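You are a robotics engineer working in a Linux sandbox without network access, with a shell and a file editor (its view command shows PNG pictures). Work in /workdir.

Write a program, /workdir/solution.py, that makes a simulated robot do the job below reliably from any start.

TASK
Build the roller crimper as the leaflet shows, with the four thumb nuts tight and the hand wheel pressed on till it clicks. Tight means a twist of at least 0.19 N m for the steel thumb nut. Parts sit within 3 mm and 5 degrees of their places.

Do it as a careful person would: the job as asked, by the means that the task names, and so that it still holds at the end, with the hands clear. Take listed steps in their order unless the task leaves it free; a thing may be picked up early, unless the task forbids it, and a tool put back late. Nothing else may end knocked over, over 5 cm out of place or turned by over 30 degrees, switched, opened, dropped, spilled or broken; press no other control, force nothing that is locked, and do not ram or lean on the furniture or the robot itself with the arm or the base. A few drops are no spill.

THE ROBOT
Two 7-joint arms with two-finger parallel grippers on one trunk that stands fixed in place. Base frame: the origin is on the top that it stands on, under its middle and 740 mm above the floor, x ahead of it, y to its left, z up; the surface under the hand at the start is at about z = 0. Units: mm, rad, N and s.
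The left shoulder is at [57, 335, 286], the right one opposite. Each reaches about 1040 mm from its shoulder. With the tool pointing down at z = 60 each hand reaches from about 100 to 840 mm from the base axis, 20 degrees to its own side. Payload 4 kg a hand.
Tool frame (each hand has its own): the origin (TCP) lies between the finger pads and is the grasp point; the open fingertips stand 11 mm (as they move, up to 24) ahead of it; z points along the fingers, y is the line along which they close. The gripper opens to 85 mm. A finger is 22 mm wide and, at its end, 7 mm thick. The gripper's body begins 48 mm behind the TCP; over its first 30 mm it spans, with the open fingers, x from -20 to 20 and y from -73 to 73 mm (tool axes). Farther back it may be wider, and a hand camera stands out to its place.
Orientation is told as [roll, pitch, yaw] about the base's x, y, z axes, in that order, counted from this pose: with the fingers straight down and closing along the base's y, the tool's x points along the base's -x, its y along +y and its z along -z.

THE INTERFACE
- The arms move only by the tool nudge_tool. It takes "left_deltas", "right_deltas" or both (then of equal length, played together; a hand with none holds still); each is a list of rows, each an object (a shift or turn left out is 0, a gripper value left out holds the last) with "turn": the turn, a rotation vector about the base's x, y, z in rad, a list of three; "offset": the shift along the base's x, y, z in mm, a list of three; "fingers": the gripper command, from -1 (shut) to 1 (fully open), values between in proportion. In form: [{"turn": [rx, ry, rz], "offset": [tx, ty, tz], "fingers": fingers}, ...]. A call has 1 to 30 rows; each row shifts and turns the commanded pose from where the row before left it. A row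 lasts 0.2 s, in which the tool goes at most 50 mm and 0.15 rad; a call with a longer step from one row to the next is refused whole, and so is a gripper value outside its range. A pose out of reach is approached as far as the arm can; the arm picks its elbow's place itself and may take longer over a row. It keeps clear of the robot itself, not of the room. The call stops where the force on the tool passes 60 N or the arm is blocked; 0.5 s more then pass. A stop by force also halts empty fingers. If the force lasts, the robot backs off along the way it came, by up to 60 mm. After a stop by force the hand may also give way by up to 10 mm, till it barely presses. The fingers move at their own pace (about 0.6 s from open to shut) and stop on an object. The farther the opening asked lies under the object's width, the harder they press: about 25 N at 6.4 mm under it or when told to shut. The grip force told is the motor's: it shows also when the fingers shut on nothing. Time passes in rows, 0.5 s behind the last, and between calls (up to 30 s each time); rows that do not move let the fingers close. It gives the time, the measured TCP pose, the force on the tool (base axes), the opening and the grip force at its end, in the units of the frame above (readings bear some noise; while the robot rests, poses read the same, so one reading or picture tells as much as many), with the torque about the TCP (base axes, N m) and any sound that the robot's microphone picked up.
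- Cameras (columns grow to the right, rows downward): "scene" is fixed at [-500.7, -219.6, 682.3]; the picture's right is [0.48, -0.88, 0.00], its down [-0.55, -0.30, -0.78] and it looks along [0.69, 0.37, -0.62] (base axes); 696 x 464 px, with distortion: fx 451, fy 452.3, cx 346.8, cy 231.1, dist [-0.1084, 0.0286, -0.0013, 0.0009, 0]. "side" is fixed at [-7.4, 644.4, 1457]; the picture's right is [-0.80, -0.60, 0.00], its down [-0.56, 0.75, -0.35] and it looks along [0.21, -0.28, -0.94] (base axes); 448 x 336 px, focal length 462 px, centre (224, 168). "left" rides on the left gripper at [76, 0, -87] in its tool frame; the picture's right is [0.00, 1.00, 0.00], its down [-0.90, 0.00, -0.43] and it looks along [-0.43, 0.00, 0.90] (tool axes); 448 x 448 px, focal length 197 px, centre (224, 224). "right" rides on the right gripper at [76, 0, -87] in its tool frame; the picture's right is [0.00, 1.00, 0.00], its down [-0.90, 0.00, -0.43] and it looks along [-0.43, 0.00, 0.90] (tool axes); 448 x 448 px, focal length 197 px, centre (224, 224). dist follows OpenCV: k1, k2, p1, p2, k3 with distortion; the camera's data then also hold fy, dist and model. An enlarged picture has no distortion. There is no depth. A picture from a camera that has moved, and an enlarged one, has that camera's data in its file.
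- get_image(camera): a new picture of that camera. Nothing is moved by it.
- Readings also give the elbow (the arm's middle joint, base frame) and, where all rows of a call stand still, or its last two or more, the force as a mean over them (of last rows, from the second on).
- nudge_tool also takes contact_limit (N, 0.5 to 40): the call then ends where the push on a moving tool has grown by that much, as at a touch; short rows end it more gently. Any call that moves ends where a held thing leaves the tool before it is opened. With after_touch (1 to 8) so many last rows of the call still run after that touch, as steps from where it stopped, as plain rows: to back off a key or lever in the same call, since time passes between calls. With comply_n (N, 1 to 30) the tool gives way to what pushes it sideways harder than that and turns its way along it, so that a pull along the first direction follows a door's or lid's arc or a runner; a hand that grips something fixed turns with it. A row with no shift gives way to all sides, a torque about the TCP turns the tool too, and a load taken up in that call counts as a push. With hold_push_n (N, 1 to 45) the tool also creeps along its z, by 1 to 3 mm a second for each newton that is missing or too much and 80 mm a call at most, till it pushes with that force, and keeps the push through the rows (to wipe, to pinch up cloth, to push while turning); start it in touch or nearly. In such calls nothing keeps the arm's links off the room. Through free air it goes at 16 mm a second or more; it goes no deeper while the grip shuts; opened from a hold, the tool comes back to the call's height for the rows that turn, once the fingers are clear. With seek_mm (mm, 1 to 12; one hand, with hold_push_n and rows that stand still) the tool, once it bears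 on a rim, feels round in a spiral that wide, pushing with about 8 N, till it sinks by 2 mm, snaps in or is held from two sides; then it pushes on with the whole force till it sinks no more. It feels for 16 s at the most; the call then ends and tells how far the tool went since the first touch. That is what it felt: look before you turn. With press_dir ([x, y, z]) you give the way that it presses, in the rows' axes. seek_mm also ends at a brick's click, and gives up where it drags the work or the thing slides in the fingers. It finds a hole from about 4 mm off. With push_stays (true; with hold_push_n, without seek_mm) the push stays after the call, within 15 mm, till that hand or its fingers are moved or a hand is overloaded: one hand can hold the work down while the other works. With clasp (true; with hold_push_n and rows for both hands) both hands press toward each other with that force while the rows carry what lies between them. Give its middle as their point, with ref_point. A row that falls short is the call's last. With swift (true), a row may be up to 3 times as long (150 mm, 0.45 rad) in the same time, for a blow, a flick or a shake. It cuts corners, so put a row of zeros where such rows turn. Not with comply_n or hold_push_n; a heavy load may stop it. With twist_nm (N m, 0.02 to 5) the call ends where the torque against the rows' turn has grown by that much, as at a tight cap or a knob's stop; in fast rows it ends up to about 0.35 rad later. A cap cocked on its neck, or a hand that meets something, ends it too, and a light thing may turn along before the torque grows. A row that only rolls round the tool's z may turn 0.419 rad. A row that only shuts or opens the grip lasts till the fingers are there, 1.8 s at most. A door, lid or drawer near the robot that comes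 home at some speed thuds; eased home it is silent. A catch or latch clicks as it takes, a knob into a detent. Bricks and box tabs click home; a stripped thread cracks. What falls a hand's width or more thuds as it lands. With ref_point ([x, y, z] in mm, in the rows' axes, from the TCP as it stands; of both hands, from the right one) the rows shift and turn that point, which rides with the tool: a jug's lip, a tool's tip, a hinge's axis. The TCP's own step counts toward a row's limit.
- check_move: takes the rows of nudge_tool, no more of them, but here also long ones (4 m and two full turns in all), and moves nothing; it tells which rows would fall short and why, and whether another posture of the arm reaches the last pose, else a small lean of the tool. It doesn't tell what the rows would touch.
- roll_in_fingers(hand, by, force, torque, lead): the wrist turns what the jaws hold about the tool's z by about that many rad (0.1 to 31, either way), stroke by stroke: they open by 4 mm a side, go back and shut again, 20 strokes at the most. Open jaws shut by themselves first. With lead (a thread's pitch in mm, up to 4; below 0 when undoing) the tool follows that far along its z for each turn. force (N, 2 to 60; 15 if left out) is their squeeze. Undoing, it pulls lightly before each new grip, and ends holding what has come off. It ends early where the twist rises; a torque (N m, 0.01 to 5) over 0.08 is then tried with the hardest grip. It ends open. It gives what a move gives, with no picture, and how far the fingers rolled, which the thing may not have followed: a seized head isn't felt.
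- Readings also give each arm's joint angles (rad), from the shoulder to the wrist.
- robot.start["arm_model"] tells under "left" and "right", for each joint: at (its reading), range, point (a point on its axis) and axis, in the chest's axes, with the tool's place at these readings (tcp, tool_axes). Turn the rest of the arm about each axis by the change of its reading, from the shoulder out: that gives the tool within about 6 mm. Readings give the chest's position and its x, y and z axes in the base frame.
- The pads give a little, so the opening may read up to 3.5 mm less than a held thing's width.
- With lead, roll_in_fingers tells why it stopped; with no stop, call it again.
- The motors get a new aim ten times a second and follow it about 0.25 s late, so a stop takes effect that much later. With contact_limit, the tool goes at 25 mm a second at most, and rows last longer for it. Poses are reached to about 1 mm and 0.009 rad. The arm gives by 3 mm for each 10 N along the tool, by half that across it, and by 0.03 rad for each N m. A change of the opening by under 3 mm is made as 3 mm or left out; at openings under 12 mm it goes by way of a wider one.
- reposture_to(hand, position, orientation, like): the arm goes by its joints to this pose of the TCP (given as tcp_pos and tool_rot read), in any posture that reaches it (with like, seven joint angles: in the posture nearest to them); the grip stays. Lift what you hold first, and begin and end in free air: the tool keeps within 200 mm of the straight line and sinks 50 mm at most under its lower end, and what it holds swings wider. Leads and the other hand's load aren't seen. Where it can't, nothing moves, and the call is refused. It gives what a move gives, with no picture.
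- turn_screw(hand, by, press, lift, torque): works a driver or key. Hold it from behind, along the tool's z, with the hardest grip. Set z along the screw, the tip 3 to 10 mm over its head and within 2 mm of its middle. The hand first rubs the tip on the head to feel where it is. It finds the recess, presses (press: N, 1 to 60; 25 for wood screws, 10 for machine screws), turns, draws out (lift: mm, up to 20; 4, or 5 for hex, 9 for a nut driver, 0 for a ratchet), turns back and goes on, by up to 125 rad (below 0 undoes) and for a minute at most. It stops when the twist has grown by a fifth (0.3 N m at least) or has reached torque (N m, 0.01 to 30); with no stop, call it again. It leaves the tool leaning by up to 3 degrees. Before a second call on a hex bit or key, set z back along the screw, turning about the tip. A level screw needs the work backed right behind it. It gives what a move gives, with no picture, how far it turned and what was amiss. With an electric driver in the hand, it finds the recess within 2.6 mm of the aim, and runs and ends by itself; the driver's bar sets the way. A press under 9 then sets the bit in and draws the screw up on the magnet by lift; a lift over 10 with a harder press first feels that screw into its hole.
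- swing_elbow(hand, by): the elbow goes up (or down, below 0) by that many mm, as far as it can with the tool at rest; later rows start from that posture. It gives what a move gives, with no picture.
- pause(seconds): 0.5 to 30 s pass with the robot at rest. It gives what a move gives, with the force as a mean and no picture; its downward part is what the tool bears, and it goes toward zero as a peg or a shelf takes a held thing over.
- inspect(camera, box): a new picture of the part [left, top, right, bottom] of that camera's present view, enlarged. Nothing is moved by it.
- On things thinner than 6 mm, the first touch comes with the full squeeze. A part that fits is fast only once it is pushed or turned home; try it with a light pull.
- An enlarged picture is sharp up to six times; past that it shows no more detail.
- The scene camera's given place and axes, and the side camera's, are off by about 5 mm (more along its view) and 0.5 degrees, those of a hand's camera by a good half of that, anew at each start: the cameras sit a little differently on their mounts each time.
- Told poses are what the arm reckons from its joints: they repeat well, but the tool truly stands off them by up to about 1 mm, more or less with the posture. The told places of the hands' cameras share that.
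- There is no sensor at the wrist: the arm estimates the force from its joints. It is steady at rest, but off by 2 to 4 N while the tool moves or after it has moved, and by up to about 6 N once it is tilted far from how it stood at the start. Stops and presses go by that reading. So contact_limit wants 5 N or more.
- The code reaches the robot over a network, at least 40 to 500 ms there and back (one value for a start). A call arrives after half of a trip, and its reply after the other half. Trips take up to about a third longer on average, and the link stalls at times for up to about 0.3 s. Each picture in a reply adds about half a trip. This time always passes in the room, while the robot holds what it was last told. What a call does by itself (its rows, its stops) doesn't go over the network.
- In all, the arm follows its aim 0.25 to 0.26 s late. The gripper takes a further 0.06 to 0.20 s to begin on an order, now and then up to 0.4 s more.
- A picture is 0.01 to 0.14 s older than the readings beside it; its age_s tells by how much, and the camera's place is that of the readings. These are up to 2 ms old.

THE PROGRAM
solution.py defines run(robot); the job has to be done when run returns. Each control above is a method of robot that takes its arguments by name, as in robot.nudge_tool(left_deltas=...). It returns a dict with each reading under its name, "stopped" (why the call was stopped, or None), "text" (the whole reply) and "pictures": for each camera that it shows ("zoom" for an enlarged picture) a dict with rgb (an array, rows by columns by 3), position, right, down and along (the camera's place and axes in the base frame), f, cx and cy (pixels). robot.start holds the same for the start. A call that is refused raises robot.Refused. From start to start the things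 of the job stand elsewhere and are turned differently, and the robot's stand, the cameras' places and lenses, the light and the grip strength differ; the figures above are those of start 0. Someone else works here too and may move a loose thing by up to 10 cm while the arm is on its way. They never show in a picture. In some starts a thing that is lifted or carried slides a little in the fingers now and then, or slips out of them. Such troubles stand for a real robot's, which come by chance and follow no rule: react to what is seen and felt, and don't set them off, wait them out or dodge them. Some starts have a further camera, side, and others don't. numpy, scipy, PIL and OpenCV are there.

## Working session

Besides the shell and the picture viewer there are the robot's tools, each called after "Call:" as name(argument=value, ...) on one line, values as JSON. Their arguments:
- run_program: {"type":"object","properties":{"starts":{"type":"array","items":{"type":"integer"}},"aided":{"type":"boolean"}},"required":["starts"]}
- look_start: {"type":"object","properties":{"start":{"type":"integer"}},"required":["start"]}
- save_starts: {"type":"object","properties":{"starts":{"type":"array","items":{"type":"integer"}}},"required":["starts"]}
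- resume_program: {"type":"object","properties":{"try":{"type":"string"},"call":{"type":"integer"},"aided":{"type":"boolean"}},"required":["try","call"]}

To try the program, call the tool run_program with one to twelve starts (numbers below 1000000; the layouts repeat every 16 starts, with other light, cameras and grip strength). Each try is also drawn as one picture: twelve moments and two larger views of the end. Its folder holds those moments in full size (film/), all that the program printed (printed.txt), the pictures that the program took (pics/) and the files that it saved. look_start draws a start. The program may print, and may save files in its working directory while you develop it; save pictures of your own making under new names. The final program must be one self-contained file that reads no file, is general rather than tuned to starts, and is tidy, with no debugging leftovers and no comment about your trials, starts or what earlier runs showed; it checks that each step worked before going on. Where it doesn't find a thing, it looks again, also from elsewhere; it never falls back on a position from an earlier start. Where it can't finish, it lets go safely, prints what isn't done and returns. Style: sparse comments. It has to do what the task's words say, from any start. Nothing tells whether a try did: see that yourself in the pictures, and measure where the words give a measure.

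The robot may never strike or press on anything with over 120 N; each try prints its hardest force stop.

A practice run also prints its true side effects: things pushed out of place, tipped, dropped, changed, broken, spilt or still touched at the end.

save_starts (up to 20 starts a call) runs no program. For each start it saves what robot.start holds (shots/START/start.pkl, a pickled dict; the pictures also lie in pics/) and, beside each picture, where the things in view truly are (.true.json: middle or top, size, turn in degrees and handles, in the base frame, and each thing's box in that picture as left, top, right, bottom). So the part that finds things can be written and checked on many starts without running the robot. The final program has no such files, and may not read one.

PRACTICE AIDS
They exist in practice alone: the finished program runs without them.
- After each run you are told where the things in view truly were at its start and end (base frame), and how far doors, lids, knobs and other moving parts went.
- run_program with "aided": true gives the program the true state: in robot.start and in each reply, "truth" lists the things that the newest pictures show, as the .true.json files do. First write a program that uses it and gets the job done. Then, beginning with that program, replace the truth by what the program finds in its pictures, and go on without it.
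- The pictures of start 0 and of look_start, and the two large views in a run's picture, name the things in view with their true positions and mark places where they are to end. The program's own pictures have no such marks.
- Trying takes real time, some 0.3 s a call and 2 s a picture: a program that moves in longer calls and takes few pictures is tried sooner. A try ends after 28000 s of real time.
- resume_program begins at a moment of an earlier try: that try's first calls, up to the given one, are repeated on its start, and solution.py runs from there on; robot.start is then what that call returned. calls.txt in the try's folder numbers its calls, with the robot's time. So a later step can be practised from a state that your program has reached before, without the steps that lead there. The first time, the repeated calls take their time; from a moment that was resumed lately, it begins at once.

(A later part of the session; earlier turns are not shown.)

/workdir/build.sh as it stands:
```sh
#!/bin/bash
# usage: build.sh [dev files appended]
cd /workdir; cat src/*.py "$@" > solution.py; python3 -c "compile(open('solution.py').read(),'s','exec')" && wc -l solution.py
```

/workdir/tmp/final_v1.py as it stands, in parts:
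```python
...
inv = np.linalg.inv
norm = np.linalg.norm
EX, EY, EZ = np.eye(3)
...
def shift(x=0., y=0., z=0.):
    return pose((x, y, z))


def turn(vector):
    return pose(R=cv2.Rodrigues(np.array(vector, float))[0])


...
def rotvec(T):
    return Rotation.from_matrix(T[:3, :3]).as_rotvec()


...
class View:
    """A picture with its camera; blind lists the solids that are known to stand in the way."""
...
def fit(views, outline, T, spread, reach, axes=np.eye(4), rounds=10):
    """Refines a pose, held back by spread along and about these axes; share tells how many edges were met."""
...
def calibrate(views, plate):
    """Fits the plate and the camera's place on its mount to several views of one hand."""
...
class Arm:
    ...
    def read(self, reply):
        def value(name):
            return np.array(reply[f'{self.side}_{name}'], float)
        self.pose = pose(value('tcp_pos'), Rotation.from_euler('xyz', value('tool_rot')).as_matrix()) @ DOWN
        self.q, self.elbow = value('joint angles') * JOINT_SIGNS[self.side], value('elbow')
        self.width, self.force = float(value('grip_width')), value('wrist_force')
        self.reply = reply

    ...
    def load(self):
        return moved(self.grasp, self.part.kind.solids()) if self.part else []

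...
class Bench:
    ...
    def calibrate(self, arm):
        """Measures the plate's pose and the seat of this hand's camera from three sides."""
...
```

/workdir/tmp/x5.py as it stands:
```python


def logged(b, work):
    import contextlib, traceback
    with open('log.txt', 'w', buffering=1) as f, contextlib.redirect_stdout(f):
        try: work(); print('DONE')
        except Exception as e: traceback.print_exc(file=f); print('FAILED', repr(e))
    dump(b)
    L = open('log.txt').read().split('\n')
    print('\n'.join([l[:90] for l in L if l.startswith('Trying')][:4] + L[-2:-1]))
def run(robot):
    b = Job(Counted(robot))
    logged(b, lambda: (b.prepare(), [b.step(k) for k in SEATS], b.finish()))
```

Call:
run_program(starts=[400,401,402,403,404,405,406,407,408,409,410,411])

```text
start 400: the program ran to its end; ended at 2212 s after 624 calls; force stops 0; side effects: none; picture: runs/073_start400/film.png
truly, at the start (base frame, mm): lower bearing block middle [84.0, 67.0, 13.0], turned 91.0 degrees; lower bearing block middle [289.0, -310.0, 13.0], turned -86.0 degrees; plain roller middle [482.0, 266.0, 23.0], turned -135.0 degrees; double bearing block middle [210.0, -29.0, 15.0], turned -49.0 degrees; double bearing block middle [181.0, 153.0, 15.0], turned 70.0 degrees; drive roller middle [585.0, 280.0, 23.0], turned -133.0 degrees; bearing cap middle [484.0, 67.0, 14.0], turned 143.0 degrees; bearing cap middle [56.0, -150.0, 14.0], turned -1.0 degrees; spring bush middle [22.0, 163.0, 8.0], turned -7.0 degrees; spring bush middle [37.0, -245.0, 8.0], turned 126.0 degrees; spring bush middle [-53.0, -183.0, 8.0], turned -48.0 degrees; spring bush middle [95.0, -37.0, 8.0], turned -28.0 degrees; feed table middle [475.0, 500.0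, 20.0], turned -133.0 degrees; depth stop middle [732.0, 396.0, 26.0], turned 54.0 degrees; steel thumb nut middle [-96.0, 0.0, 7.0], turned -41.0 degrees; steel thumb nut middle [-72.0, 105.0, 7.0], turned -161.0 degrees
truly, at the end (base frame, mm): lower bearing block middle [452.0, 216.0, 23.0], turned 45.0 degrees; lower bearing block middle [280.0, 42.0, 23.0], turned 45.0 degrees; plain roller middle [366.0, 129.0, 36.0], turned -45.0 degrees; double bearing block middle [280.0, 42.0, 51.0], turned 45.0 degrees; double bearing block middle [453.0, 216.0, 51.0], turned 45.0 degrees; drive roller middle [359.0, 122.0, 66.0], turned 135.0 degrees; bearing cap middle [280.0, 43.0, 80.0], turned -135.0 degrees; bearing cap middle [452.0, 215.0, 80.0], turned 45.0 degrees; spring bush middle [470.0, 197.0, 102.0], turned -96.0 degrees; spring bush middle [435.0, 233.0, 102.0], turned 52.0 degrees; spring bush middle [297.0, 25.0, 102.0], turned 36.0 degrees; spring bush middle [262.0, 60.0, 102.0], turned -43.0 degrees; feed table middle [328.0, 167.0, 30.0], turned -135.0 degrees; depth stop middle [399.0, 97.0, 36.0], turned 45.0 degrees; steel thumb nut middle [262.0, 60.0, 117.0], turned 131.0 degrees; steel thumb nut middle [297.0, 25.0, 117.0], turned 178.0 degrees
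Trying again: the lower bearing block slipped out of the fingers.
Trying again: the lower bearing block slipped out of the fingers.
Trying again: the plain roller slipped out of the fingers.
Trying again: the thumb nut could not be picked up where it lay.
Trying again: the depth stop slipped out of the fingers.
The roller crimper is built.

start 401: the program ran to its end; ended at 1766 s after 437 calls; force stops 0; side effects: none; picture: runs/073_start401/film.png
truly, at the start (base frame, mm): lower bearing block middle [493.0, 192.0, 13.0], turned -171.0 degrees; lower bearing block middle [487.0, -26.0, 13.0], turned -2.0 degrees; plain roller middle [364.0, 346.0, 23.0], turned -86.0 degrees; double bearing block middle [160.0, -135.0, 15.0], turned 165.0 degrees; double bearing block middle [173.0, 96.0, 15.0], turned 105.0 degrees; drive roller middle [432.0, 420.0, 23.0], turned -87.0 degrees; bearing cap middle [95.0, -236.0, 14.0], turned 163.0 degrees; bearing cap middle [412.0, -176.0, 14.0], turned 1.0 degrees; spring bush middle [410.0, -81.0, 8.0], turned 32.0 degrees; spring bush middle [221.0, -267.0, 8.0], turned 122.0 degrees; spring bush middle [491.0, 61.0, 8.0], turned 50.0 degrees; spring bush middle [508.0, -356.0, 8.0], turned 9.0 degrees; feed table middle [349.0, 525.0, 20.0], turned 179.0 degrees; depth stop middle [487.0, 658.0, 26.0], turned 18.0 degrees; steel thumb nut middle [310.0, -255.0, 7.0], turned 159.0 degrees; steel thumb nut middle [432.0, -382.0, 7.0], turned -37.0 degrees
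truly, at the end (base frame, mm): lower bearing block middle [369.0, 28.0, 23.0], turned 90.0 degrees; lower bearing block middle [368.0, 273.0, 23.0], turned -90.0 degrees; plain roller middle [368.0, 150.0, 36.0], turned -180.0 degrees; double bearing block middle [368.0, 273.0, 51.0], turned -90.0 degrees; double bearing block middle [368.0, 28.0, 51.0], turned 90.0 degrees; drive roller middle [368.0, 140.0, 66.0], turned -180.0 degrees; bearing cap middle [368.0, 29.0, 80.0], turned 90.0 degrees; bearing cap middle [368.0, 272.0, 80.0], turned 90.0 degrees; spring bush middle [343.0, 272.0, 102.0], turned -165.0 degrees; spring bush middle [393.0, 28.0, 102.0], turned 39.0 degrees; spring bush middle [343.0, 29.0, 102.0], turned 61.0 degrees; feed table middle [314.0, 150.0, 30.0], turned 90.0 degrees; depth stop middle [413.0, 151.0, 36.0], turned -90.0 degrees; steel thumb nut middle [393.0, 272.0, 117.0], turned -173.0 degrees; steel thumb nut middle [343.0, 28.0, 117.0], turned 13.0 degrees; steel thumb nut middle [393.0, 28.0, 117.0], turned 31.0 degrees
The roller crimper is built.

start 402: the program ran to its end; ended at 1663 s after 465 calls; force stops 0; side effects: none; picture: runs/073_start402/film.png
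truly, at the start (base frame, mm): lower bearing block middle [180.0, -86.0, 13.0], turned -49.0 degrees; lower bearing block middle [494.0, -191.0, 13.0], turned -61.0 degrees; plain roller middle [296.0, 334.0, 23.0], turned -86.0 degrees; double bearing block middle [242.0, -327.0, 15.0], turned 70.0 degrees; double bearing block middle [486.0, -20.0, 15.0], turned -151.0 degrees; drive roller middle [380.0, 420.0, 23.0], turned -87.0 degrees; bearing cap middle [352.0, -284.0, 14.0], turned 62.0 degrees; bearing cap middle [543.0, -265.0, 14.0], turned -32.0 degrees; spring bush middle [437.0, -122.0, 8.0], turned -145.0 degrees; spring bush middle [230.0, 49.0, 8.0], turned 64.0 degrees; spring bush middle [484.0, -134.0, 8.0], turned -153.0 degrees; spring bush middle [196.0, -177.0, 8.0], turned 37.0 degrees; feed table middle [366.0, 491.0, 20.0], turned -1.0 degrees; depth stop middle [383.0, 648.0, 26.0], turned -70.0 degrees; steel thumb nut middle [111.0, -170.0, 7.0], turned 0.0 degrees; steel thumb nut middle [246.0, -103.0, 7.0], turned 30.0 degrees
truly, at the end (base frame, mm): lower bearing block middle [368.0, 273.0, 23.0], turned 90.0 degrees; lower bearing block middle [369.0, 27.0, 23.0], turned -90.0 degrees; plain roller middle [368.0, 148.0, 36.0], turned 0.0 degrees; double bearing block middle [368.0, 27.0, 51.0], turned 90.0 degrees; double bearing block middle [367.0, 273.0, 51.0], turned -90.0 degrees; drive roller middle [368.0, 140.0, 66.0], turned -180.0 degrees; bearing cap middle [368.0, 272.0, 80.0], turned 89.0 degrees; bearing cap middle [368.0, 29.0, 80.0], turned -90.0 degrees; spring bush middle [342.0, 272.0, 102.0], turned -115.0 degrees; spring bush middle [393.0, 272.0, 102.0], turned 113.0 degrees; spring bush middle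 [393.0, 28.0, 102.0], turned -144.0 degrees; spring bush middle [343.0, 28.0, 102.0], turned 68.0 degrees; feed table middle [314.0, 150.0, 30.0], turned -90.0 degrees; depth stop middle [413.0, 150.0, 36.0], turned 90.0 degrees; steel thumb nut middle [342.0, 272.0, 117.0], turned -44.0 degrees; steel thumb nut middle [392.0, 272.0, 117.0], turned 48.0 degrees
The roller crimper is built.

start 403: the program ran to its end; ended at 2016 s after 495 calls; force stops 0; side effects: none; picture: runs/073_start403/film.png
truly, at the start (base frame, mm): lower bearing block middle [163.0, -280.0, 13.0], turned 25.0 degrees; lower bearing block middle [113.0, -30.0, 13.0], turned -93.0 degrees; plain roller middle [266.0, 344.0, 23.0], turned -98.0 degrees; double bearing block middle [105.0, 144.0, 15.0], turned -138.0 degrees; double bearing block middle [386.0, -286.0, 15.0], turned -32.0 degrees; drive roller middle [318.0, 417.0, 23.0], turned -93.0 degrees; bearing cap middle [133.0, -181.0, 14.0], turned -69.0 degrees; bearing cap middle [544.0, -116.0, 14.0], turned -123.0 degrees; spring bush middle [291.0, -79.0, 8.0], turned 105.0 degrees; spring bush middle [245.0, -69.0, 8.0], turned -33.0 degrees; spring bush middle [60.0, -260.0, 8.0], turned -76.0 degrees; spring bush middle [460.0, -164.0, 8.0], turned 16.0 degrees; feed table middle [211.0, 633.0, 20.0], turned -177.0 degrees; depth stop middle [113.0, 496.0, 26.0], turned -2.0 degrees; steel thumb nut middle [36.0, -177.0, 7.0], turned 112.0 degrees; steel thumb nut middle [342.0, -65.0, 7.0], turned -98.0 degrees
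truly, at the end (base frame, mm): lower bearing block middle [268.0, 273.0, 23.0], turned -90.0 degrees; lower bearing block middle [267.0, 27.0, 23.0], turned -90.0 degrees; plain roller middle [268.0, 149.0, 36.0], turned 180.0 degrees; double bearing block middle [268.0, 273.0, 51.0], turned 90.0 degrees; double bearing block middle [267.0, 27.0, 51.0], turned -90.0 degrees; drive roller middle [267.0, 141.0, 66.0], turned 180.0 degrees; bearing cap middle [267.0, 28.0, 80.0], turned -90.0 degrees; bearing cap middle [268.0, 272.0, 80.0], turned 90.0 degrees; spring bush middle [292.0, 28.0, 102.0], turned 114.0 degrees; spring bush middle [243.0, 272.0, 102.0], turned -2.0 degrees; spring bush middle [293.0, 272.0, 102.0], turned -167.0 degrees; spring bush middle [242.0, 28.0, 102.0], turned 7.0 degrees; feed table middle [214.0, 151.0, 30.0], turned 90.0 degrees; depth stop middle [312.0, 151.0, 36.0], turned 90.0 degrees; steel thumb nut middle [293.0, 272.0, 117.0], turned -102.0 degrees; steel thumb nut middle [292.0, 28.0, 117.0], turned -111.0 degrees
The roller crimper is built.

start 404: the program ran to its end; ended at 1768 s after 474 calls; force stops 0; side effects: none; picture: runs/073_start404/film.png
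truly, at the start (base frame, mm): lower bearing block middle [132.0, -208.0, 13.0], turned -21.0 degrees; lower bearing block middle [196.0, 63.0, 13.0], turned 57.0 degrees; plain roller middle [377.0, 340.0, 23.0], turned -90.0 degrees; double bearing block middle [548.0, -314.0, 15.0], turned 39.0 degrees; double bearing block middle [582.0, -186.0, 15.0], turned -47.0 degrees; drive roller middle [422.0, 434.0, 23.0], turned -88.0 degrees; bearing cap middle [483.0, -231.0, 14.0], turned -178.0 degrees; bearing cap middle [189.0, -59.0, 14.0], turned 50.0 degrees; spring bush middle [496.0, 106.0, 8.0], turned -47.0 degrees; spring bush middle [345.0, -154.0, 8.0], turned 69.0 degrees; spring bush middle [165.0, -306.0, 8.0], turned -150.0 degrees; spring bush middle [299.0, -96.0, 8.0], turned 161.0 degrees; feed table middle [368.0, 492.0, 20.0], turned 0.0 degrees; depth stop middle [351.0, 598.0, 26.0], turned -18.0 degrees; steel thumb nut middle [376.0, -43.0, 7.0], turned -153.0 degrees; steel thumb nut middle [243.0, -147.0, 7.0], turned 136.0 degrees
truly, at the end (base frame, mm): lower bearing block middle [368.0, 272.0, 23.0], turned -90.0 degrees; lower bearing block middle [368.0, 27.0, 23.0], turned -90.0 degrees; plain roller middle [368.0, 150.0, 36.0], turned -180.0 degrees; double bearing block middle [368.0, 27.0, 51.0], turned 90.0 degrees; double bearing block middle [368.0, 272.0, 51.0], turned -90.0 degrees; drive roller middle [368.0, 141.0, 66.0], turned 180.0 degrees; bearing cap middle [368.0, 28.0, 80.0], turned 90.0 degrees; bearing cap middle [368.0, 272.0, 80.0], turned 90.0 degrees; spring bush middle [343.0, 28.0, 102.0], turned -37.0 degrees; spring bush middle [392.0, 272.0, 102.0], turned 119.0 degrees; spring bush middle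 [343.0, 272.0, 102.0], turned -136.0 degrees; spring bush middle [393.0, 28.0, 102.0], turned 160.0 degrees; feed table middle [314.0, 150.0, 30.0], turned -90.0 degrees; depth stop middle [413.0, 150.0, 36.0], turned -90.0 degrees; steel thumb nut middle [393.0, 28.0, 117.0], turned -165.0 degrees; steel thumb nut middle [343.0, 28.0, 117.0], turned 145.0 degrees
Trying again: the thumb nut could not be picked up where it lay.
The roller crimper is built.

start 405: the program ran to its end; ended at 1655 s after 453 calls; force stops 0; side effects: none; picture: runs/073_start405/film.png
truly, at the start (base frame, mm): lower bearing block middle [379.0, -390.0, 13.0], turned 11.0 degrees; lower bearing block middle [334.0, -283.0, 13.0], turned 160.0 degrees; plain roller middle [372.0, 334.0, 23.0], turned -93.0 degrees; double bearing block middle [206.0, -332.0, 15.0], turned -83.0 degrees; double bearing block middle [514.0, -276.0, 15.0], turned 68.0 degrees; drive roller middle [364.0, 437.0, 23.0], turned -91.0 degrees; bearing cap middle [212.0, -92.0, 14.0], turned -96.0 degrees; bearing cap middle [637.0, -128.0, 14.0], turned -29.0 degrees; spring bush middle [487.0, 93.0, 8.0], turned 14.0 degrees; spring bush middle [426.0, -98.0, 8.0], turned -167.0 degrees; spring bush middle [461.0, -72.0, 8.0], turned 76.0 degrees; spring bush middle [248.0, -226.0, 8.0], turned 108.0 degrees; feed table middle [368.0, 492.0, 20.0], turned 0.0 degrees; depth stop middle [392.0, 624.0, 26.0], turned 114.0 degrees; steel thumb nut middle [240.0, 54.0, 7.0], turned 174.0 degrees; steel thumb nut middle [370.0, -149.0, 7.0], turned 148.0 degrees
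truly, at the end (base frame, mm): lower bearing block middle [368.0, 28.0, 23.0], turned 90.0 degrees; lower bearing block middle [368.0, 272.0, 23.0], turned -90.0 degrees; plain roller middle [367.0, 150.0, 36.0], turned 180.0 degrees; double bearing block middle [368.0, 272.0, 51.0], turned -90.0 degrees; double bearing block middle [368.0, 28.0, 51.0], turned 89.0 degrees; drive roller middle [368.0, 141.0, 66.0], turned -180.0 degrees; bearing cap middle [368.0, 272.0, 80.0], turned -90.0 degrees; bearing cap middle [367.0, 28.0, 80.0], turned 90.0 degrees; spring bush middle [342.0, 28.0, 102.0], turned 25.0 degrees; spring bush middle [343.0, 272.0, 102.0], turned -138.0 degrees; spring bush middle [392.0, 272.0, 102.0], turned 105.0 degrees; spring bush middle [393.0, 28.0, 102.0], turned 138.0 degrees; feed table middle [314.0, 150.0, 30.0], turned -90.0 degrees; depth stop middle [413.0, 150.0, 36.0], turned -90.0 degrees; steel thumb nut middle [392.0, 272.0, 117.0], turned -168.0 degrees; steel thumb nut middle [393.0, 28.0, 117.0], turned 129.0 degrees
The roller crimper is built.

start 406: the program ran to its end; ended at 1691 s after 460 calls; force stops 0; side effects: none; picture: runs/073_start406/film.png
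truly, at the start (base frame, mm): lower bearing block middle [92.0, 139.0, 13.0], turned -82.0 degrees; lower bearing block middle [185.0, 238.0, 13.0], turned 39.0 degrees; plain roller middle [479.0, 305.0, 23.0], turned -137.0 degrees; double bearing block middle [106.0, -172.0, 15.0], turned 96.0 degrees; double bearing block middle [158.0, -44.0, 15.0], turned 130.0 degrees; drive roller middle [597.0, 274.0, 23.0], turned -139.0 degrees; bearing cap middle [-118.0, -45.0, 14.0], turned 31.0 degrees; bearing cap middle [301.0, -257.0, 14.0], turned 67.0 degrees; spring bush middle [275.0, -31.0, 8.0], turned -99.0 degrees; spring bush middle [252.0, -288.0, 8.0], turned -41.0 degrees; spring bush middle [255.0, -199.0, 8.0], turned -140.0 degrees; spring bush middle [372.0, -19.0, 8.0], turned -81.0 degrees; feed table middle [591.0, 371.0, 20.0], turned -42.0 degrees; depth stop middle [724.0, 399.0, 26.0], turned -107.0 degrees; steel thumb nut middle [4.0, 173.0, 7.0], turned 156.0 degrees; steel thumb nut middle [83.0, -92.0, 7.0], turned -174.0 degrees
truly, at the end (base frame, mm): lower bearing block middle [280.0, 42.0, 23.0], turned 45.0 degrees; lower bearing block middle [453.0, 216.0, 23.0], turned -135.0 degrees; plain roller middle [366.0, 129.0, 36.0], turned -45.0 degrees; double bearing block middle [453.0, 216.0, 51.0], turned 45.0 degrees; double bearing block middle [280.0, 42.0, 51.0], turned -135.0 degrees; drive roller middle [360.0, 122.0, 66.0], turned 135.0 degrees; bearing cap middle [453.0, 215.0, 80.0], turned 45.0 degrees; bearing cap middle [281.0, 42.0, 80.0], turned 45.0 degrees; spring bush middle [262.0, 60.0, 102.0], turned -16.0 degrees; spring bush middle [297.0, 25.0, 102.0], turned -116.0 degrees; feed table middle [328.0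, 167.0, 30.0], turned 45.0 degrees; depth stop middle [398.0, 97.0, 36.0], turned -135.0 degrees; steel thumb nut middle [262.0, 60.0, 117.0], turned 27.0 degrees; steel thumb nut middle [470.0, 198.0, 117.0], turned -119.0 degrees; steel thumb nut middle [298.0, 25.0, 117.0], turned -155.0 degrees; steel thumb nut middle [435.0, 233.0, 117.0], turned -169.0 degrees
The roller crimper is built.

start 407: the program ran to its end; ended at 1721 s after 464 calls; force stops 0; side effects: none; picture: runs/073_start407/film.png
truly, at the start (base frame, mm): lower bearing block middle [219.0, 0.0, 13.0], turned -171.0 degrees; lower bearing block middle [132.0, 245.0, 13.0], turned 138.0 degrees; plain roller middle [309.0, 393.0, 23.0], turned -90.0 degrees; double bearing block middle [440.0, 149.0, 15.0], turned 151.0 degrees; double bearing block middle [4.0, -113.0, 15.0], turned -152.0 degrees; drive roller middle [366.0, 460.0, 23.0], turned -93.0 degrees; bearing cap middle [174.0, -328.0, 14.0], turned -142.0 degrees; bearing cap middle [227.0, -96.0, 14.0], turned -19.0 degrees; spring bush middle [531.0, -59.0, 8.0], turned 161.0 degrees; spring bush middle [434.0, 346.0, 8.0], turned -32.0 degrees; spring bush middle [372.0, -72.0, 8.0], turned 175.0 degrees; spring bush middle [475.0, -80.0, 8.0], turned -10.0 degrees; feed table middle [343.0, 540.0, 20.0], turned -13.0 degrees; depth stop middle [336.0, 650.0, 26.0], turned -148.0 degrees; steel thumb nut middle [438.0, 73.0, 7.0], turned 95.0 degrees; steel thumb nut middle [234.0, -370.0, 7.0], turned 69.0 degrees
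truly, at the end (base frame, mm): lower bearing block middle [318.0, 77.0, 23.0], turned -90.0 degrees; lower bearing block middle [318.0, 323.0, 23.0], turned -90.0 degrees; plain roller middle [319.0, 200.0, 36.0], turned -180.0 degrees; double bearing block middle [318.0, 77.0, 51.0], turned 90.0 degrees; double bearing block middle [318.0, 323.0, 51.0], turned -90.0 degrees; drive roller middle [318.0, 190.0, 66.0], turned -180.0 degrees; bearing cap middle [318.0, 322.0, 80.0], turned -90.0 degrees; bearing cap middle [318.0, 78.0, 80.0], turned 89.0 degrees; spring bush middle [293.0, 322.0, 102.0], turned 132.0 degrees; spring bush middle [343.0, 322.0, 102.0], turned -63.0 degrees; spring bush middle [343.0, 78.0, 102.0], turned -176.0 degrees; spring bush middle [293.0, 78.0, 102.0], turned -21.0 degrees; feed table middle [264.0, 200.0, 30.0], turned -90.0 degrees; depth stop middle [363.0, 200.0, 36.0], turned 90.0 degrees; steel thumb nut middle [343.0, 78.0, 117.0], turned 85.0 degrees; steel thumb nut middle [343.0, 322.0, 117.0], turned 158.0 degrees
The roller crimper is built.

start 408: the program ran to its end; ended at 1853 s after 497 calls; force stops 0; side effects: none; picture: runs/073_start408/film.png
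truly, at the start (base frame, mm): lower bearing block middle [82.0, -123.0, 13.0], turned -118.0 degrees; lower bearing block middle [340.0, -191.0, 13.0], turned 153.0 degrees; plain roller middle [209.0, 98.0, 23.0], turned -83.0 degrees; double bearing block middle [156.0, -601.0, 15.0], turned -85.0 degrees; double bearing block middle [318.0, -322.0, 15.0], turned -133.0 degrees; drive roller middle [261.0, 190.0, 23.0], turned -93.0 degrees; bearing cap middle [428.0, -576.0, 14.0], turned -82.0 degrees; bearing cap middle [326.0, -508.0, 14.0], turned 31.0 degrees; spring bush middle [388.0, -345.0, 8.0], turned -14.0 degrees; spring bush middle [97.0, -534.0, 8.0], turned -24.0 degrees; spring bush middle [-66.0, -371.0, 8.0], turned -91.0 degrees; spring bush middle [358.0, -427.0, 8.0], turned 16.0 degrees; feed table middle [224.0, 258.0, 20.0], turned -179.0 degrees; depth stop middle [201.0, 392.0, 26.0], turned -178.0 degrees; steel thumb nut middle [160.0, -421.0, 7.0], turned -138.0 degrees; steel thumb nut middle [96.0, -247.0, 7.0], turned -127.0 degrees
truly, at the end (base frame, mm): lower bearing block middle [219.0, -222.0, 23.0], turned -90.0 degrees; lower bearing block middle [218.0, 23.0, 23.0], turned -90.0 degrees; plain roller middle [218.0, -99.0, 36.0], turned 0.0 degrees; double bearing block middle [218.0, -222.0, 51.0], turned -90.0 degrees; double bearing block middle [218.0, 23.0, 51.0], turned -90.0 degrees; drive roller middle [218.0, -110.0, 66.0], turned 180.0 degrees; bearing cap middle [218.0, 22.0, 80.0], turned -90.0 degrees; bearing cap middle [218.0, -222.0, 80.0], turned 90.0 degrees; spring bush middle [243.0, 22.0, 102.0], turned -24.0 degrees; spring bush middle [243.0, -222.0, 102.0], turned 87.0 degrees; spring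 bush middle [193.0, -222.0, 102.0], turned 79.0 degrees; feed table middle [165.0, -99.0, 30.0], turned -90.0 degrees; depth stop middle [263.0, -100.0, 36.0], turned 90.0 degrees; steel thumb nut middle [243.0, -222.0, 117.0], turned 127.0 degrees; steel thumb nut middle [193.0, -222.0, 117.0], turned 121.0 degrees; steel thumb nut middle [193.0, 22.0, 117.0], turned -97.0 degrees
Trying again: the left arm finds no free way.
Trying again: the left arm finds no free way.
The roller crimper is built.

start 409: the program ran to its end; ended at 1839 s after 501 calls; force stops 0; side effects: none; picture: runs/073_start409/film.png
truly, at the start (base frame, mm): lower bearing block middle [297.0, -382.0, 13.0], turned -154.0 degrees; lower bearing block middle [445.0, -266.0, 13.0], turned -140.0 degrees; plain roller middle [288.0, 351.0, 23.0], turned -94.0 degrees; double bearing block middle [219.0, 12.0, 15.0], turned -104.0 degrees; double bearing block middle [484.0, 77.0, 15.0], turned 164.0 degrees; drive roller middle [388.0, 421.0, 23.0], turned -90.0 degrees; bearing cap middle [192.0, -219.0, 14.0], turned -8.0 degrees; bearing cap middle [313.0, -169.0, 14.0], turned 117.0 degrees; spring bush middle [341.0, -100.0, 8.0], turned 47.0 degrees; spring bush middle [291.0, -78.0, 8.0], turned -3.0 degrees; spring bush middle [627.0, -204.0, 8.0], turned -126.0 degrees; spring bush middle [388.0, -344.0, 8.0], turned -166.0 degrees; feed table middle [495.0, 480.0, 20.0], turned -4.0 degrees; depth stop middle [522.0, 601.0, 26.0], turned 6.0 degrees; steel thumb nut middle [164.0, -322.0, 7.0], turned 81.0 degrees; steel thumb nut middle [336.0, -39.0, 7.0], turned 159.0 degrees
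truly, at the end (base frame, mm): lower bearing block middle [369.0, 273.0, 23.0], turned -89.0 degrees; lower bearing block middle [371.0, 28.0, 23.0], turned -89.0 degrees; plain roller middle [370.0, 151.0, 36.0], turned -179.0 degrees; double bearing block middle [368.0, 273.0, 51.0], turned -89.0 degrees; double bearing block middle [371.0, 28.0, 51.0], turned 91.0 degrees; drive roller middle [370.0, 140.0, 66.0], turned -179.0 degrees; bearing cap middle [368.0, 272.0, 80.0], turned 91.0 degrees; bearing cap middle [370.0, 28.0, 80.0], turned 91.0 degrees; spring bush middle [392.0, 273.0, 102.0], turned 99.0 degrees; spring bush middle [396.0, 29.0, 102.0], turned 40.0 degrees; spring bush middle [343.0, 272.0, 102.0], turned -114.0 degrees; spring bush middle [346.0, 28.0, 102.0], turned -114.0 degrees; feed table middle [315.0, 149.0, 30.0], turned -89.0 degrees; depth stop middle [415.0, 151.0, 36.0], turned -89.0 degrees; steel thumb nut middle [396.0, 29.0, 117.0], turned 4.0 degrees; steel thumb nut middle [343.0, 272.0, 117.0], turned 166.0 degrees
Trying again: the spring bush could not be picked up where it lay.
Trying again: the depth stop does not go on.
The roller crimper is built.

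start 410: the program ran to its end; ended at 2039 s after 687 calls; force stops 0; side effects: none; picture: runs/073_start410/film.png
truly, at the start (base frame, mm): lower bearing block middle [185.0, 181.0, 13.0], turned 119.0 degrees; lower bearing block middle [404.0, -240.0, 13.0], turned 18.0 degrees; plain roller middle [350.0, 344.0, 23.0], turned -82.0 degrees; double bearing block middle [68.0, -112.0, 15.0], turned -109.0 degrees; double bearing block middle [606.0, -113.0, 15.0], turned -105.0 degrees; drive roller middle [416.0, 428.0, 23.0], turned -95.0 degrees; bearing cap middle [428.0, -125.0, 14.0], turned 177.0 degrees; bearing cap middle [472.0, -11.0, 14.0], turned -11.0 degrees; spring bush middle [451.0, -235.0, 8.0], turned -1.0 degrees; spring bush middle [229.0, -288.0, 8.0], turned 97.0 degrees; spring bush middle [502.0, -289.0, 8.0], turned -161.0 degrees; spring bush middle [366.0, -52.0, 8.0], turned -102.0 degrees; feed table middle [280.0, 514.0, 20.0], turned -14.0 degrees; depth stop middle [200.0, 624.0, 26.0], turned -6.0 degrees; steel thumb nut middle [563.0, -171.0, 7.0], turned 88.0 degrees; steel thumb nut middle [238.0, -32.0, 7.0], turned 151.0 degrees
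truly, at the end (base frame, mm): lower bearing block middle [368.0, 273.0, 23.0], turned 90.0 degrees; lower bearing block middle [366.0, 28.0, 23.0], turned 89.0 degrees; plain roller middle [367.0, 150.0, 36.0], turned 179.0 degrees; double bearing block middle [368.0, 273.0, 51.0], turned 89.0 degrees; double bearing block middle [365.0, 28.0, 51.0], turned 89.0 degrees; drive roller middle [366.0, 139.0, 66.0], turned 180.0 degrees; bearing cap middle [368.0, 272.0, 80.0], turned 89.0 degrees; bearing cap middle [366.0, 29.0, 80.0], turned -91.0 degrees; spring bush middle [391.0, 28.0, 102.0], turned -3.0 degrees; spring bush middle [341.0, 29.0, 102.0], turned -94.0 degrees; feed table middle [313.0, 151.0, 30.0], turned -90.0 degrees; depth stop middle [411.0, 149.0, 36.0], turned -90.0 degrees; steel thumb nut middle [343.0, 273.0, 117.0], turned 111.0 degrees; steel thumb nut middle [340.0, 29.0, 117.0], turned 114.0 degrees; steel thumb nut middle [390.0, 28.0, 117.0], turned 163.0 degrees; steel thumb nut middle [393.0, 272.0, 117.0], turned -42.0 degrees
Trying again: the double bearing block could not be picked up where it lay.
Trying again: the double bearing block slipped out of the fingers.
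Trying again: the bearing cap slipped out of the fingers.
Trying again: the bearing cap needs a new look.
Trying again: the spring bush slipped out of the fingers.
Trying again: the spring bush slipped out of the fingers.
The roller crimper is built.

start 411: the program ran to its end; ended at 2047 s after 544 calls; force stops 0; side effects: none; picture: runs/073_start411/film.png
truly, at the start (base frame, mm): lower bearing block middle [146.0, 205.0, 13.0], turned 41.0 degrees; lower bearing block middle [334.0, 19.0, 13.0], turned 83.0 degrees; plain roller middle [302.0, 389.0, 23.0], turned -84.0 degrees; double bearing block middle [237.0, -34.0, 15.0], turned 158.0 degrees; double bearing block middle [121.0, 111.0, 15.0], turned -79.0 degrees; drive roller middle [286.0, 466.0, 23.0], turned -87.0 degrees; bearing cap middle [232.0, -141.0, 14.0], turned 59.0 degrees; bearing cap middle [439.0, -236.0, 14.0], turned 158.0 degrees; spring bush middle [451.0, 233.0, 8.0], turned -18.0 degrees; spring bush middle [442.0, 62.0, 8.0], turned 31.0 degrees; spring bush middle [491.0, -273.0, 8.0], turned 129.0 degrees; spring bush middle [445.0, -20.0, 8.0], turned -84.0 degrees; feed table middle [337.0, 577.0, 20.0], turned -158.0 degrees; depth stop middle [278.0, 731.0, 26.0], turned 176.0 degrees; steel thumb nut middle [207.0, -252.0, 7.0], turned 136.0 degrees; steel thumb nut middle [66.0, -188.0, 7.0], turned -60.0 degrees
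truly, at the end (base frame, mm): lower bearing block middle [318.0, 77.0, 23.0], turned 90.0 degrees; lower bearing block middle [317.0, 322.0, 23.0], turned 90.0 degrees; plain roller middle [318.0, 200.0, 36.0], turned -180.0 degrees; double bearing block middle [318.0, 77.0, 51.0], turned 90.0 degrees; double bearing block middle [317.0, 322.0, 51.0], turned -90.0 degrees; drive roller middle [318.0, 190.0, 66.0], turned -180.0 degrees; bearing cap middle [318.0, 78.0, 80.0], turned 90.0 degrees; bearing cap middle [317.0, 322.0, 80.0], turned -90.0 degrees; spring bush middle [293.0, 78.0, 102.0], turned 46.0 degrees; spring bush middle [342.0, 322.0, 102.0], turned 99.0 degrees; spring bush middle [343.0, 78.0, 102.0], turned 178.0 degrees; spring bush middle [292.0, 322.0, 102.0], turned -15.0 degrees; feed table middle [264.0, 200.0, 30.0], turned 90.0 degrees; depth stop middle [363.0, 200.0, 36.0], turned 90.0 degrees; steel thumb nut middle [342.0, 322.0, 117.0], turned -141.0 degrees; steel thumb nut middle [292.0, 322.0, 117.0], turned -118.0 degrees
Trying again: the double bearing block could not be picked up where it lay.
Trying again: the double bearing block does not go on.
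Trying again: the thumb nut slipped out of the fingers.
The roller crimper is built.
```

```bash
cd /workdir; cat tmp/cl.py; ls runs/073_start409 runs/073_start409/film; head -c 600 runs/073_start409/calls.txt; tail -n 75 runs/073_start409/calls.txt | cut -c1-110 | head -5
```

```text
import glob,os,sys
run,a,b=sys.argv[1],int(sys.argv[2]),int(sys.argv[3])
L=[l.split() for l in open(f'runs/{run}/calls.txt')]
short={'nudge_tool':'n','inspect':'I','get_image':'G','roll_in_fingers':'R','reposture_to':'P','swing_elbow':'S'}
s=''
for l in L:
    n=int(l[0])
    if a<=n<b:
        if n%20==0 or n==a: s+=f'\n{n:4d} t={l[1]:>7} '
        s+=short.get(l[3],'?')
print(s)
if len(sys.argv)>4:
    from PIL import Image, ImageDraw
    calls=[int(l[0]) for l in L if l[3] in('inspect','get_image')]
    P=sorted([p for p in glob.glob(f'runs/{run}/pics/*.png') if not os.path.basename(p).startswith('000')], key=lambda p:int(os.path.basename(p).split('_')[0]))
    sel=[(c,p) for c,p in zip(calls,P) if a<=c<b]
    if sys.argv[4]=='z': sel=[x for x in sel if 'zoom' in x[1]]
    w=6; S=250
    W=Image.new('RGB',(w*S,((len(sel)+w-1)//w)*S))
    for i,(c,p) in enumerate(sel):
        im=Image.open(p).convert('RGB').resize((S,S)); ImageDraw.Draw(im).text((3,3),str(c),fill=(0,0,255)); W.paste(im,(i%w*S,i//w*S))
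    W.save('tmp/a.png'); print(len(sel))
runs/073_start409:
calls.txt
film
film.png
pics
printed.txt
solution.py

runs/073_start409/film:
00_0s.png
01_54s.png
02_105s.png
03_151s.png
04_219s.png
05_355s.png
06_539s.png
07_857s.png
08_1067s.png
09_1283s.png
10_1600s.png
11_1839s.png
1 1.4 s nudge_tool
2 9.7 s reposture_to
3 10.8 s nudge_tool
4 18.8 s reposture_to
5 30.1 s nudge_tool
6 30.1 s inspect
7 34.5 s nudge_tool
8 34.6 s inspect
9 38.9 s nudge_tool
10 39.0 s inspect
11 42.3 s nudge_tool
12 45.2 s nudge_tool
13 45.3 s inspect
14 49.6 s nudge_tool
15 49.7 s inspect
16 54.1 s nudge_tool
17 55.8 s swing_elbow
18 55.9 s inspect
19 59.6 s nudge_tool
20 59.7 s get_image
21 65.9 s nudge_tool
22 66.0 s get_image
23 68.9 s nudge_tool
24 69.0 s get_image
25 72.3 s nudge_tool
26 73.4 s swing_elbow
27 73.5 s inspect
28 74.6 s nudge_tool
29 77.6 s nudge_tool
30 78.8 s nudge_tool427 1655.1 s nudge_tool
428 1656.5 s nudge_tool
429 1657.3 s nudge_tool
430 1658.0 s nudge_tool
431 1658.8 s nudge_tool
```

View /workdir/runs/073_start409/film.png

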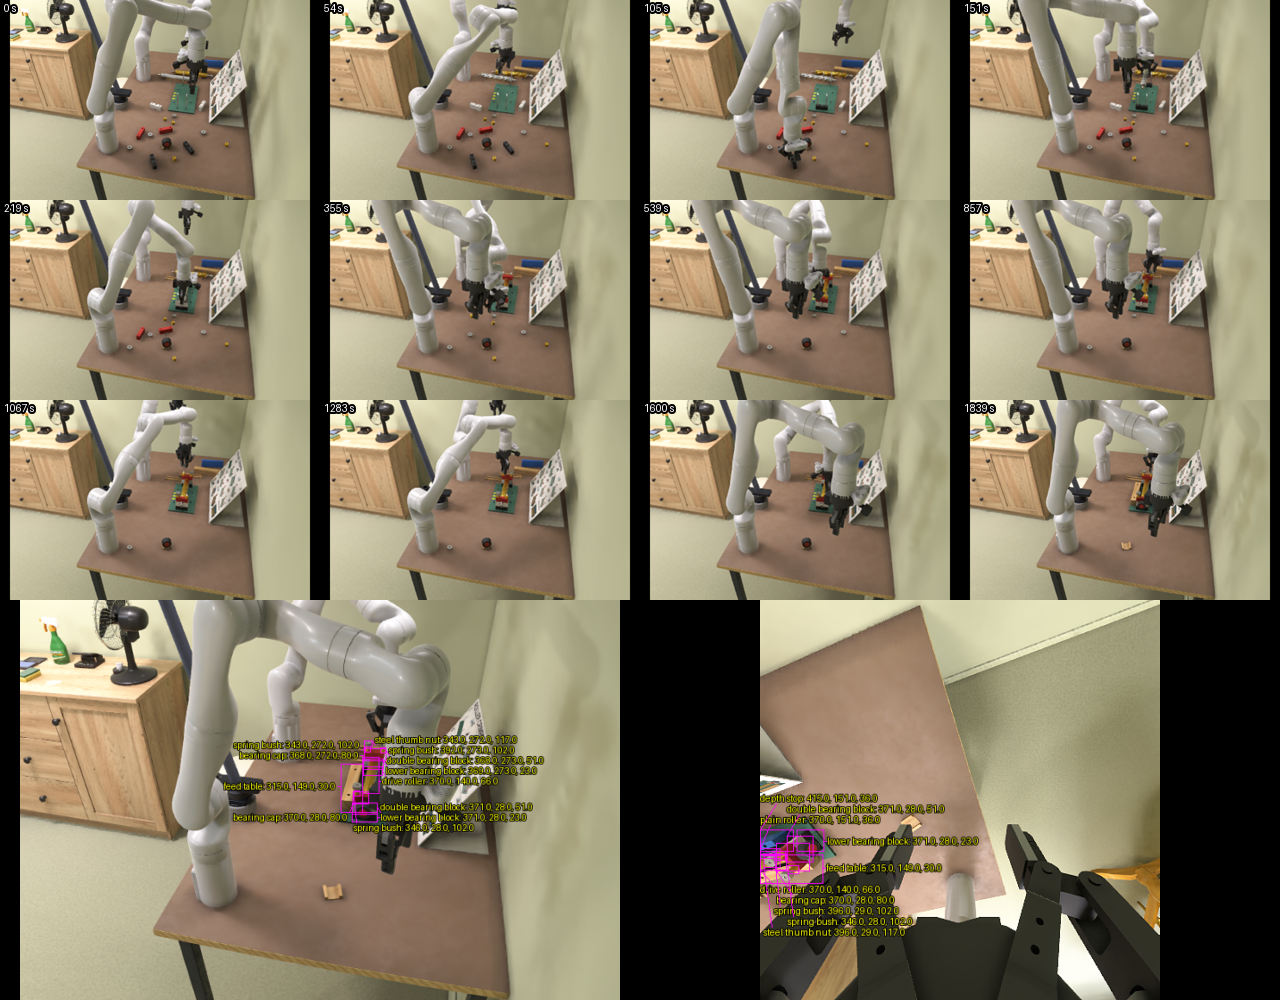

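```bash
cd /workdir && ls runs/073_start409/pics | head -20; cat runs/073_start409/pics/$(ls runs/073_start409/pics | grep zoom.json | head -1) | head -c 700; echo; grep -n "class View" -A32 src/30_vision.py; grep -n "def calibrate" -A22 src/40_find.py
```

```text
000_left.json
000_left.png
000_right.json
000_right.png
000_scene.json
000_scene.png
000_side.json
000_side.png
009_zoom.json
009_zoom.png
011_zoom.json
011_zoom.png
014_zoom.json
014_zoom.png
018_zoom.json
018_zoom.png
020_zoom.json
020_zoom.png
024_zoom.json
024_zoom.png
{"position": [310.5, 90.4, 290.7], "right": [-0.7834, 0.6216, -0.0001], "down": [0.5611, 0.7072, 0.4303], "along": [0.2676, 0.3371, -0.9027], "f": 368.5, "cx": 255.9, "cy": 337.4, "age_s": 0.116}
24:class View:
25-    """A picture with its camera; blind lists the solids that are known to stand in the way."""
26-
27-    def __init__(self, picture, table, mount=np.eye(4), blind=()):
28-        self.rgb = np.asarray(picture['rgb'], np.float32)
29-        axes = np.column_stack([picture['right'], picture['down'], picture['along']])
30-        self.told = pose(picture['position'], Rotation.from_matrix(axes).as_matrix())
31-        self.pose = self.told @ mount
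32-        self.f = picture['f']
33-        self.centre = np.array([picture['cx'], picture['cy']]) - .5
34-        self.bulge = picture.get('dist', (0, 0))[:2]
35-        self.size = np.array(self.rgb.shape[1::-1])
36-        self.blind = []
37-        self.hide(blind)
38-        self.table = table_tint(self) if table is None else table
39-
40-    def hide(self, solids):
41-        rays = self.rays(grid((0, self.size[0]), (0, self.size[1])))
42-        middle = unit(rays.sum(0))
43-        for solid in solids:
44-            way = solid[0][:3, 3] - self.eye
45-            spread = np.arccos((rays @ middle).min()) + np.arcsin(min(norm(solid[1]) / norm(way), 1))
46-            if norm(way) < norm(solid[1]) or np.arccos(unit(way) @ middle) < spread + .05:
47-                self.blind.append(solid)
48-        self.__dict__.pop('clear', None)
49-
50-    @property
51-    def eye(self):
52-        return self.pose[:3, 3]
53-
54-    def project(self, points, camera=None):
55-        T = self.pose if camera is None else camera
56-        d = (points - T[:3, 3]) @ T[:3, :3]
29:def calibrate(views, plate):
30-    """Fits the plate and the camera's place on its mount to several views of one hand."""
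31-    x = np.zeros(9 + 6 * len(views))
32-    spread = np.r_[15, 15, .08, [3] * 3, [.007] * 3, np.tile([.35] * 3 + [.001] * 3, len(views))]
33-    stiffness = np.diag(1 / spread ** 2)
34-    for reach in (6, 6, 4, 3, 2, 1, .6, 0, 0):
35-        A, b, shares = stiffness.copy(), -stiffness @ x, []
36-        for i, view in enumerate(views):
37-            own = slice(9 + 6 * i, 15 + 6 * i)
38-            a, c, met, weights = edge_equations(
39-                view, plate_outline,
40-                lambda y: (plate @ shift(y[0], y[1]) @ turn(y[2] * EZ), view.told @ twist(y[3:9] + y[own])),
41-                x, max(reach * view.scale(plate[:3, 3]), 1.5), [*range(9), *range(own.start, own.stop)])
42-            A, b = A + a, b + c
43-            shares.append(met @ weights / max(weights.sum(), 60))
44-        x += np.linalg.solve(A, b)
45-    return plate @ shift(x[0], x[1]) @ turn(x[2] * EZ), twist(x[3:9]), np.median(shares)
46-
47-
48-def find_leaflet(views, plate):
49-    """Pose of the middle of the leaflet's lower edge, or None."""
50-    w = LEAFLET_SIZE[0] / 2
51-    up = np.array([0, np.cos(LEAFLET_SLOPE), np.sin(LEAFLET_SLOPE)])
```

```bash
cd /workdir && cat > tmp/t36.py <<'EOF'
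import sys,glob,json,os
exec(open('tmp/final_v1.py').read())
from PIL import Image
np.set_printoptions(precision=1,suppress=True)
run=sys.argv[1]
L=[l.split() for l in open(f'runs/{run}/calls.txt')]
calls=[int(l[0]) for l in L if l[3] in('inspect','get_image')]
P=sorted([p for p in glob.glob(f'runs/{run}/pics/*.png') if not os.path.basename(p).startswith('000')], key=lambda p:int(os.path.basename(p).split('_')[0]))
def pic(p):
    d=json.load(open(p[:-3]+'json')); d['rgb']=np.array(Image.open(p).convert('RGB')); return d
plate=shift(368,150,0)@turn(-np.pi/2*EZ)
V=[View(pic(p),None) for p in P[:6]]
tints=[V[0].table,V[3].table]
ms=[]
for k in (0,3):
    pl,m,s=calibrate(V[k:k+3],plate); ms.append(m); print(pl[:2,3],s)
out=[]
for c,p in zip(calls,P):
    d=pic(p)
    if 'zoom' not in p or d['f']>900 or norm(np.array(d['position'][:2])-plate[:2,3])>260: continue
    r=[]
    for m,t in zip(ms,tints):
        v=View(d,t,m); T,share,_=fit([v],plate_outline,pl,[2.5,2.5,.01,1e-5,1e-5,.01],2.5); D=inv(pl)@T
        r.append((share,1000*rotvec(D)[2]))
    if max(r)[0]>.5: out.append(f'{c}:{max(r)[1]:.0f}')
print(' '.join(out))
EOF
python3 tmp/t36.py 073_start409; python3 tmp/t36.py 073_start410; python3 tmp/cl.py 073_start409 400 502
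```

```text
[367.  150.1] 0.9830998403239042
[367.7 150.2] 0.9796356318270365
6:-3 8:-4 10:-3 13:0 15:-0 18:0 35:-3 36:0 53:4 54:2 62:-3 71:-3 72:-4 83:-2 93:1 94:-3 110:-3 111:-2 127:-2 128:-2 139:-3 150:-4 151:-1 156:-0 167:2 168:-3 201:-1 218:-1 308:-1
[367.1 149.9] 0.9841215150922057
[367.6 150.2] 0.9825260687674462
6:-1 8:-2 10:-2 13:-0 15:-0 18:0 36:-5 37:-2 56:2 57:0 65:-3 74:-1 75:-0 86:-1 116:-0 119:-1 122:-1 124:-3 132:0 133:-1 163:16 164:-1 183:-1 184:-1 199:-2 218:-2 263:0 264:-2 269:-1 282:-2 283:0 289:0 426:-0 444:-2 461:1 477:-1 494:-0 526:0 596:0

 400 t= 1588.1 RSnRSnRnnInnnInnnnnn
 420 t= 1641.7 nIInnnnnnnnnnnnnnInn
 440 t= 1674.3 nnnnnIInnnnInInnnnnn
 460 t= 1708.0 nIInnnnnnnnnnnnnnnnn
 480 t= 1779.5 nnnnnnnnnnnnnnnIInnn
 500 t= 1838.9 nI
```

```bash
cd /workdir && sed -i "s/if 'zoom' not in p or d\['f'\]>900 or/if c<int(sys.argv[2]) or 'zoom' not in p or/; s/if max(r)\[0\]>.5: out.append(f'{c}:{max(r)\[1\]:.0f}')/out.append(f'{c}:{max(r)[1]:.0f}({max(r)[0]:.2f})')/" tmp/t36.py && python3 tmp/t36.py 073_start409 300; python3 tmp/t36.py 073_start410 540; python3 tmp/cl.py 073_start410 580 690;  python3 tmp/cl.py 073_start409 405 502 z
```

```text
[367.  150.1] 0.9830998403239042
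[367.7 150.2] 0.9796356318270365
307:-0(0.15) 308:-1(0.80) 337:0(0.00) 346:-1(0.23) 347:0(0.45) 379:-2(0.11) 380:-5(0.25) 445:9(0.23) 446:8(0.24) 451:8(0.33) 461:8(0.19) 462:8(0.25) 495:8(0.21) 496:8(0.25) 501:9(0.40)
[367.1 149.9] 0.9841215150922057
[367.6 150.2] 0.9825260687674462
558:0(0.36) 559:-3(0.36) 587:-0(0.00) 595:-3(0.18) 596:0(0.85) 665:-9(0.27) 666:-11(0.28) 671:-11(0.34) 681:-10(0.18) 682:-10(0.24) 687:-8(0.45)

 580 t= 1636.2 nRSnRnnInnnnnnnIInnn
 600 t= 1694.2 nRSnRSnRSnRSnRSnRnRn
 620 t= 1929.5 RnnInnnInnnnnnnIInnn
 640 t= 1969.9 nnnnnnnnnnnnnnnnnInn
 660 t= 1997.2 nnnnnIInnnnInInnnnnn
 680 t= 2032.7 nIInnnnI

 405 t= 1604.6 nRnnInnnInnnnnn
 420 t= 1641.7 nIInnnnnnnnnnnnnnInn
 440 t= 1674.3 nnnnnIInnnnInInnnnnn
 460 t= 1708.0 nIInnnnnnnnnnnnnnnnn
 480 t= 1779.5 nnnnnnnnnnnnnnnIInnn
 500 t= 1838.9 nI
14
```

View /workdir/tmp/a.png

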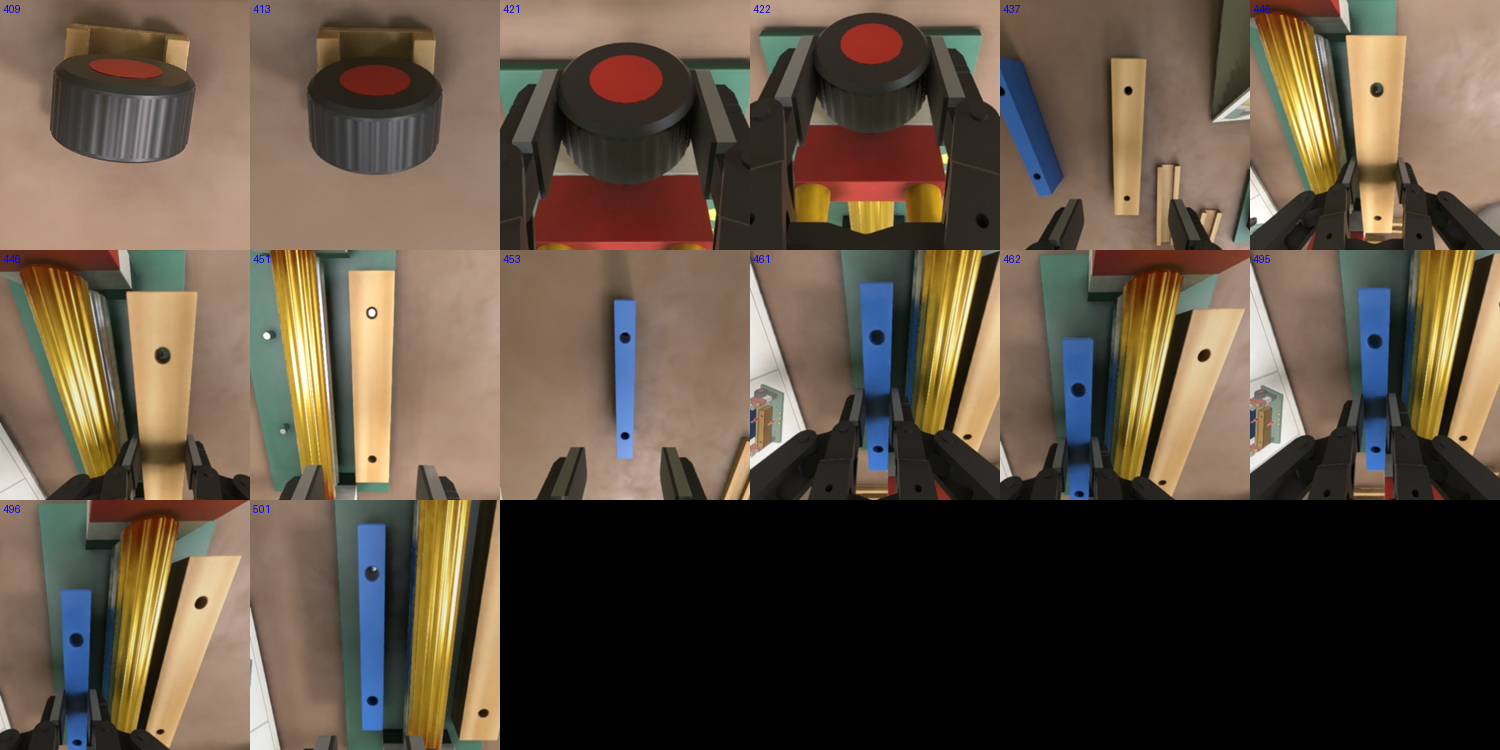

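```bash
cd /workdir && ./build.sh tmp/dbg.py tmp/x5.py; grep -n "def tell" -A8 tmp/dbg.py
```

```text
2359 solution.py
6:def tell(arm, tag):
7-    r = arm.reply
8-    print('  ', tag, r['time_s'], 'err', (arm.pose[:3,3]-arm.aim[:3,3]).round(1), (1000*rotvec(arm.pose@inv(arm.aim))).round(), 'z', arm.pose[2,3], 'F', arm.force, 'w', arm.width, (r['stopped'] or '')[:110], [l for l in r['text'].split('\n') if not l.startswith(('left', 'right', 'chest', 'time', 'stopped'))] or '')
9-def trace(b, tag, v, kind, T, *info):
10-    print('  ', tag, len(LOG), *[np.round(i, 2) if not isinstance(i, (str, list)) else i for i in info])
11-    png = None if LOG and getattr(v, 'logged', None) is not None else cv2.imencode('.png', v.rgb.astype(np.uint8))[1].tobytes()
12-    if png: v.logged = len(LOG)
13-    LOG.append(dict(tag=tag, kind=kind and kind.name, T=T, info=info, png=png, src=v.logged, view=dict(told=v.told, pose=v.pose, f=v.f, centre=v.centre, bulge=v.bulge, size=v.size, table=v.table, blind=list(v.blind))))
14-def dump(b):
```

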